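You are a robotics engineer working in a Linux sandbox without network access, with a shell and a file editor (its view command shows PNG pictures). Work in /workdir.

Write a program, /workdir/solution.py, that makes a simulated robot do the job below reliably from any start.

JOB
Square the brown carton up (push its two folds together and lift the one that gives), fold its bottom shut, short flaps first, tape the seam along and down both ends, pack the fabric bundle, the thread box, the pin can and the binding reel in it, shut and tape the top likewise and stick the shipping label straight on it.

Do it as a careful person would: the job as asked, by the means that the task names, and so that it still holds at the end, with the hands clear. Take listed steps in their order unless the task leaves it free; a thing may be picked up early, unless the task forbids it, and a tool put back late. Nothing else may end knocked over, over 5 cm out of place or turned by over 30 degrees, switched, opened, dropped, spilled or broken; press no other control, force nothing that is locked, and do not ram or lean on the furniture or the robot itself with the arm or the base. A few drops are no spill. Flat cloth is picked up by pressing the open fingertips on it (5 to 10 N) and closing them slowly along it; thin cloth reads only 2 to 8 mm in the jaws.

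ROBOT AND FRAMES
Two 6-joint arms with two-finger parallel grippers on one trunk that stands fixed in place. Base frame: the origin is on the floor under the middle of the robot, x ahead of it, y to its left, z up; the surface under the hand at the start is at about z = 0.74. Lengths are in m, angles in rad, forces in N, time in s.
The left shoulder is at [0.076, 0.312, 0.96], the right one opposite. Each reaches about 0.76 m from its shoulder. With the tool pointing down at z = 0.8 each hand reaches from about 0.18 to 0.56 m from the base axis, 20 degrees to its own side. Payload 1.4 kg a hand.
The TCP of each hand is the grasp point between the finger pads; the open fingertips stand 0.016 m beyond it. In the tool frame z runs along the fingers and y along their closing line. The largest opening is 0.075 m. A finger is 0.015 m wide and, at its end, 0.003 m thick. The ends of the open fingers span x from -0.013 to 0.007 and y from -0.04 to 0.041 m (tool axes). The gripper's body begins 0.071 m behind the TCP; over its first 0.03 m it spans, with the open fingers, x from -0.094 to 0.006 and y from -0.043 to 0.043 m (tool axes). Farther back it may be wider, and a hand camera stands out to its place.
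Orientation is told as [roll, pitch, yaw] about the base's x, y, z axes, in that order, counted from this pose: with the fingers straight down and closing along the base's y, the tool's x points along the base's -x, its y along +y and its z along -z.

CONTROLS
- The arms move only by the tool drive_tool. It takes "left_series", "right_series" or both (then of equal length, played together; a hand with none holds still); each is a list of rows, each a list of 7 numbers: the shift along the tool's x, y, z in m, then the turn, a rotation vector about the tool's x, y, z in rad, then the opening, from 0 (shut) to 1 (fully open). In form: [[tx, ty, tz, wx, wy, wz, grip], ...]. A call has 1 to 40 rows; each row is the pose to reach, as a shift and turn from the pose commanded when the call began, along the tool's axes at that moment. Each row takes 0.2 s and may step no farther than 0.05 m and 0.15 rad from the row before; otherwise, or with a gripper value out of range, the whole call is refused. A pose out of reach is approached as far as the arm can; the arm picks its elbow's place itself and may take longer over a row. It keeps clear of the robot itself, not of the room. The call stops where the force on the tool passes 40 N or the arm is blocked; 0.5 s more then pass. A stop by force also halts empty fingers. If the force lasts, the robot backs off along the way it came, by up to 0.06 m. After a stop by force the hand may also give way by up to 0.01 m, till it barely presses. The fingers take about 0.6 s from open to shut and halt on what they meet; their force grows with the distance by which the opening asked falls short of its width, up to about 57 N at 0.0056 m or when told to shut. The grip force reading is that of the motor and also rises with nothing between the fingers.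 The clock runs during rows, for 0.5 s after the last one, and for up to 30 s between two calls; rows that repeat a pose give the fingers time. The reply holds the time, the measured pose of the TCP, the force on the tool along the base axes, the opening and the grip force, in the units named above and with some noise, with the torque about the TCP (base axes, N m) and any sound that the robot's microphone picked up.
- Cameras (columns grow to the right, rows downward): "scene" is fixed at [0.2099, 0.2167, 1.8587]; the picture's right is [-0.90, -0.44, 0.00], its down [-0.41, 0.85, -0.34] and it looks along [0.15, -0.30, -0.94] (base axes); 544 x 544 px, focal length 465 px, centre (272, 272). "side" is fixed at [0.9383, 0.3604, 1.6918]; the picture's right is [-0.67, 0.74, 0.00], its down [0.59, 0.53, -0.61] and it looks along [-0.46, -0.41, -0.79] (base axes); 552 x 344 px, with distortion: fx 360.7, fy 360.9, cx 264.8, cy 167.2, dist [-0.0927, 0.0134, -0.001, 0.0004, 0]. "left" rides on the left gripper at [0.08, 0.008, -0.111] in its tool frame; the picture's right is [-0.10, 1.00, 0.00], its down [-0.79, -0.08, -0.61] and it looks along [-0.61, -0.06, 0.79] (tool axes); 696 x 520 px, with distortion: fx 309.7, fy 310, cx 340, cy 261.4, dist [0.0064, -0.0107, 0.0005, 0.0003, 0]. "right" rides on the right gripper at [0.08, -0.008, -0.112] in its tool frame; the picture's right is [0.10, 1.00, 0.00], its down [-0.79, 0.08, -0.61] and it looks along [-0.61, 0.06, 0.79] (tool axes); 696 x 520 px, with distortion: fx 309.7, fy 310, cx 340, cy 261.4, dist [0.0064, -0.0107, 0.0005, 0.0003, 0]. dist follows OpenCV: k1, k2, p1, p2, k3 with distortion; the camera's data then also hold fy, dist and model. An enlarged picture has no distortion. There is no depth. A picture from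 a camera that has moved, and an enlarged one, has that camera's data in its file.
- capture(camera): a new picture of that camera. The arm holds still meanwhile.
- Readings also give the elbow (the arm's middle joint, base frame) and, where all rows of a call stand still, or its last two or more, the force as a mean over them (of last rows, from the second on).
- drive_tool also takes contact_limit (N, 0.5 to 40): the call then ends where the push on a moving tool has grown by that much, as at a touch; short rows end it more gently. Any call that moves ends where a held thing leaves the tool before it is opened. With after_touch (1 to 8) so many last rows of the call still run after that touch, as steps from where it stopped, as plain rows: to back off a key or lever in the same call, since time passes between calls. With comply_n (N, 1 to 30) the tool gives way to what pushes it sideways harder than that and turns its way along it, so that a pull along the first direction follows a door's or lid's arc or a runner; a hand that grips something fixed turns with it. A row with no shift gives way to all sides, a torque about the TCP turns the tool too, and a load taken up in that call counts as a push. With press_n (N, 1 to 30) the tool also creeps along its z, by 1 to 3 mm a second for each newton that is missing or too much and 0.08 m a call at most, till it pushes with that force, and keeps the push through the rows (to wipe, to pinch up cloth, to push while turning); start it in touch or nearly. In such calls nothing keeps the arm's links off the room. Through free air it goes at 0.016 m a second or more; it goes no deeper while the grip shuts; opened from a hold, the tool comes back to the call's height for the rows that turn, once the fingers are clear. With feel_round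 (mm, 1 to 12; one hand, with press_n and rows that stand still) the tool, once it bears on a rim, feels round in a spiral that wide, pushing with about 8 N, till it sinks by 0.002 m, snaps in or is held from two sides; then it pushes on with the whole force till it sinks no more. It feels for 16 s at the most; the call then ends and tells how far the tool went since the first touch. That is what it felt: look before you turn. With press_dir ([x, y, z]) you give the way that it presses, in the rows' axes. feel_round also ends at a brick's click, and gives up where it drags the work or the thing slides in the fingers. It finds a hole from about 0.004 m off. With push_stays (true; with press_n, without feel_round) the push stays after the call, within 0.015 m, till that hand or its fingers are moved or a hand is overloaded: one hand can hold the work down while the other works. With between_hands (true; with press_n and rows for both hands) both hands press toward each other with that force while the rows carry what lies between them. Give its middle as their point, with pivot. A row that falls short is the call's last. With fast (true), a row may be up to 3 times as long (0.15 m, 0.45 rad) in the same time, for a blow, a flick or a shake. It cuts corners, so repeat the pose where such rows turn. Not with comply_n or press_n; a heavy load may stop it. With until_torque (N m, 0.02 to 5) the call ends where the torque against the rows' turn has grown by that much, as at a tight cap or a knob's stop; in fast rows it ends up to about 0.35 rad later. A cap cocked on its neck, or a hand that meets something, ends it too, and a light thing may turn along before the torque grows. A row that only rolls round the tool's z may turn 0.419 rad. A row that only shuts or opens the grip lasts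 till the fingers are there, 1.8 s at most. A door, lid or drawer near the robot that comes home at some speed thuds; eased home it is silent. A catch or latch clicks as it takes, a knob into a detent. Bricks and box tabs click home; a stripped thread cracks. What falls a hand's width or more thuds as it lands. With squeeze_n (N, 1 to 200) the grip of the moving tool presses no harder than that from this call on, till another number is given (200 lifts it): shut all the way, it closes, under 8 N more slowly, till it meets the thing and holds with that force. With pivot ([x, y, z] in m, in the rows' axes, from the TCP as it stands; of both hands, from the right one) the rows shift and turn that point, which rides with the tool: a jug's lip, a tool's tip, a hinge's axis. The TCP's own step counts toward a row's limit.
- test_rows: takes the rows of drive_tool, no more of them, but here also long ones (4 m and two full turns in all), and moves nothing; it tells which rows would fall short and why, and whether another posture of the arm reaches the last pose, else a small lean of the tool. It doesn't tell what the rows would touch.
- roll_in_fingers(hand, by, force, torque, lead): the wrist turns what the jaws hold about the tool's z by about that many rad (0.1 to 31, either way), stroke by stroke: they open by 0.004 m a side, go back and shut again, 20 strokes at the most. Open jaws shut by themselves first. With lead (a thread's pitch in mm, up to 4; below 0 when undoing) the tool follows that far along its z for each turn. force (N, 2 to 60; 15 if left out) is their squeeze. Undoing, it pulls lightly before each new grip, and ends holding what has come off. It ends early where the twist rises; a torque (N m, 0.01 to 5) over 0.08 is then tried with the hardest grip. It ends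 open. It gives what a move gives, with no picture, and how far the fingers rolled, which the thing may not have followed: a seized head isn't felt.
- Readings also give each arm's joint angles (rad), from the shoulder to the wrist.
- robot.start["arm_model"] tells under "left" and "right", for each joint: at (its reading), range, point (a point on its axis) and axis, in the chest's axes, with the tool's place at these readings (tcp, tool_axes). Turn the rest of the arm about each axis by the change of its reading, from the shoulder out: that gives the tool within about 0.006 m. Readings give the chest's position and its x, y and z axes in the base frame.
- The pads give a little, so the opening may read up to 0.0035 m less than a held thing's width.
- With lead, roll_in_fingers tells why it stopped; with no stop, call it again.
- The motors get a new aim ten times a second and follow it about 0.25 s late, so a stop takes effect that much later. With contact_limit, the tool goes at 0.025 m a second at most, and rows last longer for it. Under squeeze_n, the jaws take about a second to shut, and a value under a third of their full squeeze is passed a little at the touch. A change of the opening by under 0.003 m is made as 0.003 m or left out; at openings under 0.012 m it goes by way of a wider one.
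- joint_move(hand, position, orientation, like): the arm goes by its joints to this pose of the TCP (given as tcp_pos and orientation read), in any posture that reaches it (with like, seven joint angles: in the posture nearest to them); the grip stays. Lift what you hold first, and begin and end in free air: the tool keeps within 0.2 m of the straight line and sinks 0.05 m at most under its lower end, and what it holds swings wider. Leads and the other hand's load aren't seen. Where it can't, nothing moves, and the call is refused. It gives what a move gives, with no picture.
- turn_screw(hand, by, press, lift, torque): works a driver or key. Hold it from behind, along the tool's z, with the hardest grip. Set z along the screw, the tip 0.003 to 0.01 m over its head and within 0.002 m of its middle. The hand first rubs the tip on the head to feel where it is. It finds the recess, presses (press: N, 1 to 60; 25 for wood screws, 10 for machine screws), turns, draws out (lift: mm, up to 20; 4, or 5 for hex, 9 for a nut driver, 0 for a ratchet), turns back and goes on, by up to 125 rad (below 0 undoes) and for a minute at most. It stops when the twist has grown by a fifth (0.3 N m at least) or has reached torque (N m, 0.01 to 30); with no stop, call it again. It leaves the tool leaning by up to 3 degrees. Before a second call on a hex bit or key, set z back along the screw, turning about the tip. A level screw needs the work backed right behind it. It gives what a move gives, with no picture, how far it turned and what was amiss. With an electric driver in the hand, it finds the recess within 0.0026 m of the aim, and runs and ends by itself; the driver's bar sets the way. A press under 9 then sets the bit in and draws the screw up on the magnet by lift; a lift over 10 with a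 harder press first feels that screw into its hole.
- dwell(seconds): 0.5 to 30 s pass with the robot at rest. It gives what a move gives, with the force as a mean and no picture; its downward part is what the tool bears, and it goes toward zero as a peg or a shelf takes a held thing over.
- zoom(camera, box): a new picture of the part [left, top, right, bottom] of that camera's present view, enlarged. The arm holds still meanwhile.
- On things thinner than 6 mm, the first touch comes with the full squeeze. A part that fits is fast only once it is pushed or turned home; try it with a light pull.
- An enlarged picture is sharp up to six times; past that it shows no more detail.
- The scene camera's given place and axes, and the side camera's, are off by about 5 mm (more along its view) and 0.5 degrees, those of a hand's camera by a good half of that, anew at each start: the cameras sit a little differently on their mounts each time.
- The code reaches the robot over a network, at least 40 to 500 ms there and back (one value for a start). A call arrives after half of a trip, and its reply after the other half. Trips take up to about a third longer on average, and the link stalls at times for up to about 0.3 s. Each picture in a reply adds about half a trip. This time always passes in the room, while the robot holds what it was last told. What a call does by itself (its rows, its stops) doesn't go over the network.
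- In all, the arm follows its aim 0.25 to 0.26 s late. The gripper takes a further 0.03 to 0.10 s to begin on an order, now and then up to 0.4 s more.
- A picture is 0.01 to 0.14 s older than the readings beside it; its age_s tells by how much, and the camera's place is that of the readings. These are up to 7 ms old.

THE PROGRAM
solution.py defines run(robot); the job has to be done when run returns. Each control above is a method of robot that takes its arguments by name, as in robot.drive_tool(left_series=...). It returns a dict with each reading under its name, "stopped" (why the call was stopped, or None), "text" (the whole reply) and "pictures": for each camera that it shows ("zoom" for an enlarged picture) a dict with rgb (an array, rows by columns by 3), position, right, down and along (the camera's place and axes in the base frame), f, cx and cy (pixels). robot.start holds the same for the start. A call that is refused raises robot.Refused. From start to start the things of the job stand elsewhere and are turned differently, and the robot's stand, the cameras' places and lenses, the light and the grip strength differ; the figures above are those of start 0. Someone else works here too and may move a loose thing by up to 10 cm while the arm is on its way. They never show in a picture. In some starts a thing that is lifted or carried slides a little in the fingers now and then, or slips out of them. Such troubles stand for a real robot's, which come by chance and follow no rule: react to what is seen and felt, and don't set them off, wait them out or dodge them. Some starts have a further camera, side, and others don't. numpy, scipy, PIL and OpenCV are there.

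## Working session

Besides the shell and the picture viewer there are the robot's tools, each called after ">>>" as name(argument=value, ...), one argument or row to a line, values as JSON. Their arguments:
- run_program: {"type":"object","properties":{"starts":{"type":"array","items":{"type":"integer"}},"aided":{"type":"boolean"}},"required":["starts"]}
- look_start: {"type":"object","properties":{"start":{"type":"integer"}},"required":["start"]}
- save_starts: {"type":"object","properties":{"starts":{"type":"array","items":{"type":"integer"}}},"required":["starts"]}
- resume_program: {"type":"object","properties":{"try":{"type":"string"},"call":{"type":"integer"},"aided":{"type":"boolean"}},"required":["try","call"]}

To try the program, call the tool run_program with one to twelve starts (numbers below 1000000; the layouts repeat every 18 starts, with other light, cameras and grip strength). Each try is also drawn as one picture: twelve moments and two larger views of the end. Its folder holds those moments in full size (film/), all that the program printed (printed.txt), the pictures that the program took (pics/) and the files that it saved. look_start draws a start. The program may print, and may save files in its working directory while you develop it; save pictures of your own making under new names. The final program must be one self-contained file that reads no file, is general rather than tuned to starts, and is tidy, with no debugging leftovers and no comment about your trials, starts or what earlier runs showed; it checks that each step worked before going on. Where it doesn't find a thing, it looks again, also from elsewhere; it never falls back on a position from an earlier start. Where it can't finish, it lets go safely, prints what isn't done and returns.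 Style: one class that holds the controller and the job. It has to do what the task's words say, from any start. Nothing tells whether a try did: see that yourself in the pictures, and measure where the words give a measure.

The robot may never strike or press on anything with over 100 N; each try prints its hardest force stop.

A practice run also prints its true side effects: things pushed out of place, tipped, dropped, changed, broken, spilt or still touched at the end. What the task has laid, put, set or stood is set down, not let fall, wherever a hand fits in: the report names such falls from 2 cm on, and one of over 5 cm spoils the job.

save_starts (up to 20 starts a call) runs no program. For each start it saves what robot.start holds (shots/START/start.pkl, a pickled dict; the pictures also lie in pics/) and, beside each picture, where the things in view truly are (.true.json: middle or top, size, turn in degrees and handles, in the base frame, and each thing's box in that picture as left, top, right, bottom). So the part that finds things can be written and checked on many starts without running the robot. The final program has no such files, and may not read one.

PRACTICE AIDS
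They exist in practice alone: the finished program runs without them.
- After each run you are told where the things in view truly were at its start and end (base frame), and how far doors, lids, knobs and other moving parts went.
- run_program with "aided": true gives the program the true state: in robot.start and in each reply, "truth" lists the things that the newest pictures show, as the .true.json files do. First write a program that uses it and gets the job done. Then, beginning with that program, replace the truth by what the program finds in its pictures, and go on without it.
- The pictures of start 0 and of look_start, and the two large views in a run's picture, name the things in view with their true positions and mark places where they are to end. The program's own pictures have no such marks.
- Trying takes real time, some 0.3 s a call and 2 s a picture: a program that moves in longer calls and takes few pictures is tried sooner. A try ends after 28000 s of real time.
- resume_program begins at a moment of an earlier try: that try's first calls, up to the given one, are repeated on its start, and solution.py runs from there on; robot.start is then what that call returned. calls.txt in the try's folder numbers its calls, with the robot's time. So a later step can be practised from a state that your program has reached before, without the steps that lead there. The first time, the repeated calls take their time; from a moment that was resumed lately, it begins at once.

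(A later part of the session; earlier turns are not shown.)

```bash
cd /workdir && sed -n 1760,2212p solution.py
```

```text
        """Drags the carton till it is seen at the goal."""
        for slack in (1, 1, 1.2, 1.5):
            self.find_carton(self.carton)
            if max(norm(self.carton.p - goal.p) / .018, abs(heading(self.carton) - heading(goal)) / 5) < slack:
                return
            self.drag(self.carton, goal, spots)
            self.carton = goal
        raise RuntimeError('the carton does not slide into place')

    def open_carton(self):
        """Pushes the two folds together and lifts the left one till the walls give."""
        def touching(height):
            return {'left': poke(flat, half + .009, height), 'right': shifted(stop(flat, -half - .015), Z * height)}

        def contact(hand):
            return place(on(inverse(flat), self.pose(hand)), X * .007 * (hand == 'left'))

        def push(lift, newtons):
            across = vec(0, np.sqrt((2 * half - .004) ** 2 - lift ** 2), lift)
            force = -unit(across) * newtons
            self.move({'left': poke(flat, fold + across[1], floor + lift - .004, force=force),
                       'right': stop(flat, fold, force=vec(0, -force[1], -8))}, step=.008)
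            return norm(contact('left') - contact('right'))

        self.slide_carton(on_its_side(*self.flat_spot.p[:2], 0, 2),
                          {hand: vec(.004, .12 * SIDE[hand], 0) for hand in SIDE})
        flat, half = lying(*self.carton.p[:2], heading(self.carton)), HALF_LENGTH + HALF_WIDTH
        self.travel(**touching(.04))
        self.move(touching(.008), touching(-.015), step=.01)
        floor, fold = contact('left')[2], contact('right')[1]
        push(0, 1)
        length = push(0, 8)
        require(abs(length - 2 * half) < .012, 'the fingers are not on the folds')
        gave = any(push(lift, newtons) < length - .012
                   for lift, newtons in ((.03, 10), (.06, 15), (.09, 20), (.12, 20), (.15, 22), (.18, 26)))
        if not gave:
            push(.06, 12)
            push(0, 4)
        require(gave, 'the folds do not give')
        self.move(*[opened(flat, fold, *step) for step in ((40, 10), (60, 9), (80, 7), (100, 5))], step=.01)
        self.move(*[opened(flat, fold, *step) for step in ((80, 2), (60, 1), (45, 0), (30, 0))], step=.012)
        self.both(lambda hand: shifted(self.way[hand], vec(0, .025 * SIDE[hand], .04), force=ZERO))
        self.carton = on_its_side(*flat.p[:2], heading(self.carton), 38)
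        self.find_carton(*sheared(self.carton, -36, -24, -12, 0, 12))
        require(self.carton.skew > 18, 'the carton has fallen flat again')

    def stand_up(self, goal):
        """Swings the lying carton upright by its upper flap."""
        def merit(choice):
            hand, ways = choice
            free = min(post_gap(arm_balls(hand, solve(hand, way), .7), self.posts('carton')) for way in ways[:2])
            return min(margin(hand, *ways), free * 10 + .03, .08)

        choices = itertools.product((33, 39, 45, 22, 51), ('right', 'left'), (-.06 * cos(goal.skew), 0, -.06))
        hand, ways = max(((hand, raising(hand, self.carton, goal, lean, along)) for lean, hand, along in choices),
                         key=merit)
        self.travel(**{hand: ways[0]})
        self.go(hand, ways[1], step=.015)
        self.hold_card([hand])
        self.go(hand, *ways[2:-1])
        self.carton = goal
        self.grip([hand], .65)
        self.go(hand, ways[-1])

    def holds_card(self, hand):
        return .0008 < self.opening(hand) < .007

    def hold_card(self, hands):
        self.grip(hands, 0)
        require(all(map(self.holds_card, hands)), 'the jaws have missed a flap')

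    def before_bench(self, skew):
        """The upright carton a little nearer than the bench, as far as the table's edge allows."""
        x, y, _ = self.bench.p
        return standing(x - np.clip(self.over_table(self.bench.p) - .075, .012, .032), y, 0, skew)

    def erect(self):
        """Stands the opened carton on its top flaps."""
        if not upright(self.carton):
            self.stand_up(standing(*self.bench.p[:2], 0, self.carton.skew + 8))
            self.find_carton(*sheared(self.carton, -10, 0, 10))

    def square(self):
        """Bends the walls well beyond square, since they spring back."""
        def pinches(carton, height=0):
            return lambda hand: above(hand, squaring_pinch(hand, carton), height)

        self.erect()
        self.travel(**{hand: pinches(self.carton, .07)(hand)._replace(grip=.6) for hand in SIDE})
        self.both(pinches(self.carton), step=.015)
        self.hold_card(SIDE)
        self.both(*[pinches(self.before_bench(skew), .005) for skew in (90, 120, 152)])
        self.carton = standing(*self.bench.p[:2], 0)
        self.both(pinches(self.before_bench(90), .005), pinches(self.carton, .015), pinches(self.carton))
        self.grip(SIDE, .5)
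        self.both(pinches(self.carton, .07))
        self.find_carton(*sheared(self.carton, -45, -30, -15, -5))
        require(self.carton.skew > 76, 'the carton does not stay square')

    def fold_short_flaps(self):
        """Pushes both short flaps in at once, as far beyond level as there is room."""
        def pushes(angle, push=0, gap=0):
            return lambda hand: short_push(hand, carton, angle, push, gap)

        carton = self.carton
        last = 142 if carton.down == OPEN else 122
        self.travel(**{hand: pushes(0, gap=.025)(hand) for hand in SIDE})
        self.both(pushes(0), pushes(15, 3), pushes(35, 6), step=.01)
        if not self.arrived(SIDE, .026):
            self.both(pushes(0, gap=.025))
            raise RuntimeError('a short flap is caught')
        self.both(pushes(60, 6), pushes(90, 5), pushes(110, 4), pushes(last, 4), step=.01)
        folded = self.arrived(SIDE, .026)
        self.both(pushes(110), pushes(85), pushes(60), pushes(40, gap=.02), step=.015)
        self.carton = carton._replace(skew=90, up=(0, last / 2, 0, last / 2))
        require(folded, 'the short flaps do not go down')
        self.find_carton(self.carton)

    def pinch_long_flap(self, wall):
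        way = long_pinch(self.carton, wall, self.carton.up[wall])._replace(grip=.6)
        if wall == FAR:
            way = pitched(way, hinge(self.carton, wall).R[:, 1], 10)
        self.travel(left=backed(way, .06))
        self.go('left', way, step=.015)
        self.hold_card(['left'])

    def carry_by_flap(self, wall, angle, yaw):
        """Slides the carton by its pinched flap to the middle of the bench and turns it to this yaw."""
        start = self.carton
        self.carton = standing(*self.bench.p[:2], yaw, 90, start.up, start.down)
        self.go('left', *[long_pinch(start._replace(**between(start, self.carton, share / 3)._asdict()), wall, angle)
                          for share in (1, 2, 3)], step=.01)

    def crease_long_flap(self, wall, start):
        """Bends the pinched flap from this angle down on to the short ones, and lets it spring back."""
        self.go('left', *[long_pinch(self.carton, wall, angle, 2 + angle / 14)
                          for angle in np.linspace(start, 84, 6)[1:]], step=.01)
        require(self.holds_card('left') and self.arrived(['left'], .026), 'a long flap does not go down')
        self.go('left', long_pinch(self.carton, wall, 62, 2), long_pinch(self.carton, wall, 45), step=.012)

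    def release_long_flap(self, near_angle):
        self.grip(['left'], .3)
        self.go('left', backed(self.way['left'], .06))
        self.carton = self.carton._replace(up=(near_angle, 85, 40, 85))
        self.find_carton(self.carton)

    def fold_far_flap(self):
        """Starts the far long flap over the short ones, which the right hand holds down."""
        self.travel(right=short_hold(self.carton, .07))
        self.go('right', short_hold(self.carton, .03), short_hold(self.carton, -.013, 3), step=.01)
        self.pinch_long_flap(FAR)
        self.go('left', *[long_pinch(self.carton, FAR, angle, 2) for angle in (25, 40, 55)], step=.01)
        self.grip(['right'], .1)
        self.go('right', *[shifted(short_hold(self.carton, z), Y * y, grip=.1) for y, z in ((0, .03), (-.02, .1))])
        self.park('right')
        self.carry_by_flap(FAR, 55, CREASE_YAW)
        self.crease_long_flap(FAR, 55)
        self.release_long_flap(0)

    def fold_near_flap(self):
        """Folds the near long flap, and turns the carton by it to where the gun can follow the seam."""
        self.pinch_long_flap(NEAR)
        self.carry_by_flap(NEAR, 0, 18)
        self.crease_long_flap(NEAR, 0)
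        self.carry_by_flap(NEAR, 45, SEAM_YAW)
        self.release_long_flap(40)

    def press_long_flaps(self):
        """Pushes both long flaps level at once, so that they stay low enough for one hand to span them."""
        def pushes(*angle_push_and_gap):
            return {hand: long_push(hand, self.carton, *angle_push_and_gap) for hand in SIDE}

        self.travel(**pushes(18, 0, .015))
        self.move(pushes(25), pushes(50, 2), pushes(70, 5), pushes(91, 7), step=.008)
        self.move(pushes(65, 1), pushes(45), pushes(30, 0, .015), step=.012)
        self.carton = self.carton._replace(up=(47, 85, 47, 85))
        self.find_carton(self.carton)

    def bring_back(self):
        """Takes the carton by its near flap to where the gun can follow the seam, if it has been pushed away."""
        astray = norm((self.carton.p - self.bench.p)[:2]) > .04 or abs(heading(self.carton) - SEAM_YAW) > 8
        if astray and self.carton.up != SHUT:
            self.pinch_long_flap(NEAR)
            self.carry_by_flap(NEAR, 47, SEAM_YAW)
            self.release_long_flap(47)

    def roll(self, *points):
        """Takes the gun's roller through points: y, z, tilt, and its push ahead and down."""
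        self.go('right', *[rolling(self.carton, self.load['right'][1], y, z, tilt, vec(0, ahead, -down))
                           for y, z, tilt, ahead, down in points], step=.006)
        roller, goal = (place(pose, self.way['right'].at) for pose in (self.pose('right'), self.way['right']))
        require(norm(roller - goal) < .06, 'the tape gun is held up')
        return place(inverse(rim(self.carton)), roller)

    def hold_seam(self):
        """Holds both long flaps shut with the open left hand."""
        self.travel(left=seam_hold(self.carton, .075))
        self.go('left', *[seam_hold(self.carton, *step) for step in ((.035, 0), (.02, 4), (.004, 8), (.004, 20))],
                step=.008)
        require(abs(self.pose('left').p[2] - self.way['left'].p[2]) < .012, 'the long flaps do not lie level')

    def start_tape(self):
        """Rolls tape up the right end and on to the middle of the seam."""
        self.travel(right=rolling(self.carton, self.load['right'][1], -ON_END - .035, -.05, 0))
        self.gauge_gun()
        self.sounds = ''
        x, y, _ = self.roll((-ON_END - .03, -.05, 0, 0, 0), (-ON_END, -.05, 0, 0, 0), (-ON_END, -.05, 0, 6.5, 0))
        require(abs(y + ON_END) < .015, "the roller is not on the carton's end")
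        self.carton = shifted(self.carton, self.carton.R @ vec(-x, y + ON_END, 0))
        self.roll((-ON_END, -.004, 0, 6.5, 0))
        require('rip' in self.sounds, 'no tape is heard to unroll on the right end')
        require(any(self.roll((-ON_END, z, 0, 2.5, 0))[1] > .018 - ON_END for z in np.arange(.014, .05, .006)),
                'the roller does not get over the edge')
        z = self.roll((.025 - ON_END, ON_TOP, 0, 1, 1), (.025 - ON_END, ON_TOP, 0, 1, 7), (-.02, ON_TOP, 0, .4, 8))[2]
        require(abs(z - ON_TOP) < .014, 'the roller is not on the seam')
        self.load['right'] = GUN, shifted(self.load['right'][1], X * (ON_TOP - z))

    def end_tape(self):
        """Rolls tape along the rest of the seam and down the left end."""
        carton = self.carton
        self.go('left', seam_hold(carton, .006), seam_hold(carton, .04), step=.01)
        self.go('left', brace(carton, .03), by_joints=True)
        self.go('left', brace(carton, .004), brace(carton, .004, 18), step=.008)
        self.roll((.04, ON_TOP, 28, .4, 8), (ON_END - .03, ON_TOP, 55, .4, 6.5))
        self.roll((ON_END - .012, ON_TOP, 55, 0, 2), (ON_END + .002, .003, 55, 0, .5))
        self.sounds = ''
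        self.roll((ON_END, -.008, 55, -2, .5), (ON_END, -.012, 55, -6, .5))
        y = self.roll((ON_END, -.06, 55, -6, .5))[1]
        require(abs(y - ON_END) < .015, "the roller is not on the carton's end")
        require('rip' in self.sounds, 'no tape is heard to unroll on the left end')

    def cut_tape(self):
        """Tilts the gun till its blade bites, lifts both hands and takes the gun back the way it came."""
        grasp, self.sounds = self.load['right'][1], ''
        for tilt in (34, 26, 18):
            if 'snap' not in self.sounds:
                self.roll((ON_END + .003, -.062, tilt, -6, .5))
        self.carton = self.carton._replace(up=SHUT)
        self.roll((ON_END + .003, -.06, 35, 0, 0), (ON_END + .03, -.055, 40, 0, 0))
        self.go('right', rolling(self.carton, grasp, ON_END + .03, .05, 45))
        self.go('left', brace(self.carton, .004), brace(self.carton, .04)._replace(grip=.3), step=.006)
        self.park('left')
        self.go('right', *[rolling(self.carton, grasp, y, .05, tilt) for y, tilt in ((.04, 28), (-.02, 0), (-.15, 0))])

    def taped(self):
        """Whether a strip has been laid and cut, and is seen to cover the upper seam."""
        if self.carton.up != SHUT:
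            return False
        self.find_carton(self.carton)
        return taped_share(self.last_seen['carton'], self.carton) > .9

    def tape(self):
        """Tapes the upper seam along and down both ends, and lays the gun down again."""
        if self.taped():
            return
        self.right_gun()
        self.bring_back()
        self.fetch(GUN)
        self.hold_seam()
        self.start_tape()
        self.end_tape()
        self.cut_tape()
        self.put('right', self.gun_spot)
        require(self.taped(), 'the tape does not cover the seam')

    def straighten(self, yaw):
        """Turns the shut carton back across the bench."""
        self.slide_carton(standing(*self.bench.p[:2], yaw, 90, SHUT, self.carton.down), TOP_SPOTS)

    def lay_on_side(self):
        """Lifts the carton between two fingertips and rolls it on to its far wall."""
        def squeezes(*where):
            return {hand: squeeze(hand, frame, *where) for hand in SIDE}

        self.straighten(0)
        before, frame = self.carton, lying(*self.carton.p[:2], heading(self.carton))
        self.travel(**squeezes(-.035, .125, 35, 0, .03))
        self.move(squeezes(-.035, .125, 35, 0), squeezes(-.035, .125, 35, 7), step=.01)
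        self.move(*[squeezes(*where, 7) for where in ((-.03, .15, 42), (-.01, .185, 68), (.01, .18, 97))], step=.005)
        self.move(squeezes(.01, .16, 97, 7), squeezes(.02, .118, 100, 7), step=.006)
        self.move(squeezes(.02, .119, 100, 0), squeezes(.02, .122, 97, 0, .04), step=.01)
        self.carton = on_its_side(*place(frame, X * .02)[:2], heading(before), 90, SHUT)
        on_side = self.find_carton(self.carton)
        self.find_carton(before)
        require(taped_share(self.last_seen['carton'], self.carton) < .5, 'the carton has not swung over')
        self.carton = on_side

    def on_its_bottom(self):
        """Finds the carton, whose outline is the same on its side as on its bottom, and tells which it is."""
        middle, yaw = place(self.find_carton(self.carton), Z * FLAP / 2), heading(self.carton)
        if gapes(self.last_seen['carton'], middle):
            return upright(self.find_carton(standing(*middle[:2], yaw, down=SHUT)))
        return upright(self.find_carton(on_its_side(middle[0] + FLAP / 2, middle[1], yaw, 90, SHUT)))

    def stand_on_bottom(self):
        if not self.on_its_bottom():
            self.stand_up(standing(*self.bench.p[:2], 0, down=SHUT))
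            require(self.on_its_bottom(), 'the carton does not stand on its bottom')

    def pack(self, name):
        """Sets an item down in its corner of the carton."""
        hand = HANDLER[name]
        self.fetch(name)
        ways = lowering(self.carton, *self.load[hand])
        try:
            self.travel(**{hand: ways[0]})
            self.go(hand, *ways[1:], step=.012)
        except RuntimeError:
            if self.load[hand] or norm((self.pose(hand).p - self.carton.p)[:2]) > .12:
                raise
            self.go(hand, ways[0])  # it slipped over the opening, so it may lie inside
            self.find_carton(self.carton)
            return require(not self.note(name, self.overview(), *WORKTOP), f'the {name} fell beside the carton')
        require(self.pose(hand).p[2] < rim(self.carton).p[2] - .015, f'the {name} does not go into the carton')
        self.load[hand] = None
        self.grip([hand], min((self.opening(hand) + .009) / JAWS, 1))
        self.go(hand, *ways[-2::-1])
        self.find_carton(self.carton)

    def take_label(self):
        """Pinches the end that stands out from the feeder and peels the label off."""
        label = shifted(self.find(LABEL), Z * LABEL_HEIGHT)
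        self.travel(left=label_pinch(label, .05, .035)._replace(grip=.4))
        label = fit_label(self.hand_view('left'), label, height_spread=.02)
        require(label, 'the label is not where it was seen')
        self.go('left', label_pinch(label, .04), label_pinch(label), step=.01)
        self.grip(['left'], 0)
        self.load['left'] = LABEL, label_pinch(lying(0, 0, 0, 0))._replace(R=pointing(X, -Y))
        self.go('left', label_pinch(label, -.01, .04), label_pinch(label, -.014, .11), step=.008)

    def label_spot(self):
        return on(rim(self.carton), lying(-.034, 0, -90, CARD))

    def lay_label(self):
        """Lays the label along the near flap, and lets go of it while the right hand holds it down."""
        self.straighten(LABEL_YAW)
        if not self.load['left']:
            self.take_label()
        spot, grasp = self.label_spot(), self.load['left'][1]
        self.travel(left=laying(spot, grasp, 42, .02))
        label = fit_label(self.close_up(spot.p, .15), on(self.pose('left'), inverse(grasp)), LABEL_DROOP)
        self.load['left'] = None
        require(label, 'the label is not in the jaws')
        grasp = on(inverse(label), Way(*self.pose('left')))
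        self.go('left', *[laying(spot, grasp, *step) for step in ((42, .01), (42, 0), (20, 0), (0, 0))], step=.005)
        self.travel(right=stamp(spot, LABEL_THIRD, .03))
        self.go('right', *stamps(spot, LABEL_THIRD, .008)[:-2], step=.01)
        self.go('left', shifted(self.way['left'], Z * .004, grip=.15))
        self.go('left', shifted(self.way['left'], spot.R @ vec(-.04, 0, .002)), step=.005)
        self.move({'left': shifted(self.way['left'], Z * .04), 'right': stamp(spot, .008, .03)})
        self.park('left')

    def press_label(self):
        """Presses the whole label on, and sees whether it lies straight."""
        spot = self.label_spot()
        self.travel(right=stamp(spot, 0, .03))
        self.go('right', *stamps(spot, -.01, -.029, -.047, .027, .047), stamp(spot, .047, .04), step=.012)
        self.find_carton(self.carton)
        spot = self.label_spot()
        label = fit_label(self.close_up(spot.p, .15), spot)
        require(label and label.R[:, 0] @ spot.R[:, 0] > cos(5), 'the label does not lie straight on the carton')

    def slide_aside(self):
        """Slides the finished carton off the place where the gun lay at first, if it stands too near."""
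        def merit(goal):
            return min(level_gap(carton_posts(goal), taken), .06) - norm(goal.p - self.carton.p) / 5

        taken = np.vstack([carried(self.gun_home, POSTS[GUN]), carried(self.things[LABEL], POSTS[LABEL])])
        self.slide_carton(max((changed(self.carton, 0, dy, 0) for dy in (0, .04, .07, .1, .13)), key=merit), TOP_SPOTS)

    def gun_is_home(self):
        self.park()
        off = on(inverse(self.gun_home), self.find(GUN))
        return upright(off) and norm(off.p) < .025 and off.R[0, 0] > cos(12)

    def put_gun_back(self):
        """Lays the gun down as it lay at first."""
        def comfort(grasp):
            return min(self.comfort(GUN, pose, grasp, self.posts(GUN)) for pose in (self.things[GUN], self.gun_home))

        self.room_made = False
        if not self.gun_is_home():
            self.right_gun()
            if max(map(comfort, moving_grasps(GUN))) < -.5:
                self.relocate(GUN)
                self.find(GUN)
            self.pick(GUN, [max(moving_grasps(GUN), key=comfort)])
            self.put('right', self.gun_home)
            require(self.gun_is_home(), 'the tape gun does not lie as it did')

    def let_go(self):
        """Takes both hands off what they touch, sets down what they carry, and parks them."""
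        if not self.arrived(self.adrift, .03):
            self.take_over()
        busy = [hand for hand in ('right', 'left') if norm(self.pose(hand).p - parked(hand).p) > .05]
        if busy:
            self.move({hand: Way(*self.pose(hand), None if self.load[hand] else min(self.opening(hand) / JAWS + .2, 1))
                       for hand in busy})
        for hand in busy:
            way = self.way[hand]
            self.go(hand, above(hand, way, .05) if self.load[hand] else eased(hand, backed(way, .06)))
        for hand, load in self.load.items():
            if load and load[0] != LABEL:
                self.put(hand, self.taken_from[hand])
        self.park()

    def look_again(self):
        """Finds the carton after a mishap, in which it may have sheared, risen or fallen."""
        if carton := self.carton:
            others = [lie(*carton.p[:2], heading(carton), skew)
                      for lie in (standing, on_its_side) for skew in (25, 45, 65, 85) if shears(carton)]
            self.find_carton(carton, *others)

    def attempt(self, step, *arguments):
        """Does a step; when it fails, lets go, looks at the carton again and begins the step anew."""
        for tries_left in (3, 2, 1, 0):
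            try:
                if tries_left < 3:
                    self.let_go()
                    self.look_again()
                if self.room_made:
                    self.keep_room()
                return step(*arguments)
            except (RuntimeError, self.robot.Refused) as trouble:
                if not tries_left:
                    raise
                print(f'Trying again, as {trouble}.')

    def work(self):
        """Does the job, or as much of it as can be done."""
        shut = [(self.fold_short_flaps,), (self.fold_far_flap,), (self.fold_near_flap,), (self.press_long_flaps,)]
        job = {'square the carton up': [(self.map_table,), (self.calibrate,), (self.map_table,), (self.map_room,),
                                        (self.make_room,), (self.open_carton,), (self.erect,), (self.square,)],
               'fold its bottom shut': shut,
               'tape its bottom': [(self.tape,)],
               'pack it': [(self.lay_on_side,), (self.stand_on_bottom,), *[(self.pack, name) for name in ITEMS]],
               'shut its top': shut,
               'tape its top': [(self.tape,)],
               'stick the label on': [(self.lay_label,), (self.press_label,)],
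               'put the tape gun back': [(self.slide_aside,), (self.put_gun_back,)]}
        try:
            for part, steps in list(job.items()):
                for step in steps:
                    self.attempt(*step)
                del job[part]
        except (RuntimeError, self.robot.Refused) as trouble:
            print(f'Stopped, as {trouble}. Still to do: {", ".join(job)}.')
            with contextlib.suppress(RuntimeError, self.robot.Refused):
                self.let_go()


def run(robot):
    Packer(robot).work()
```

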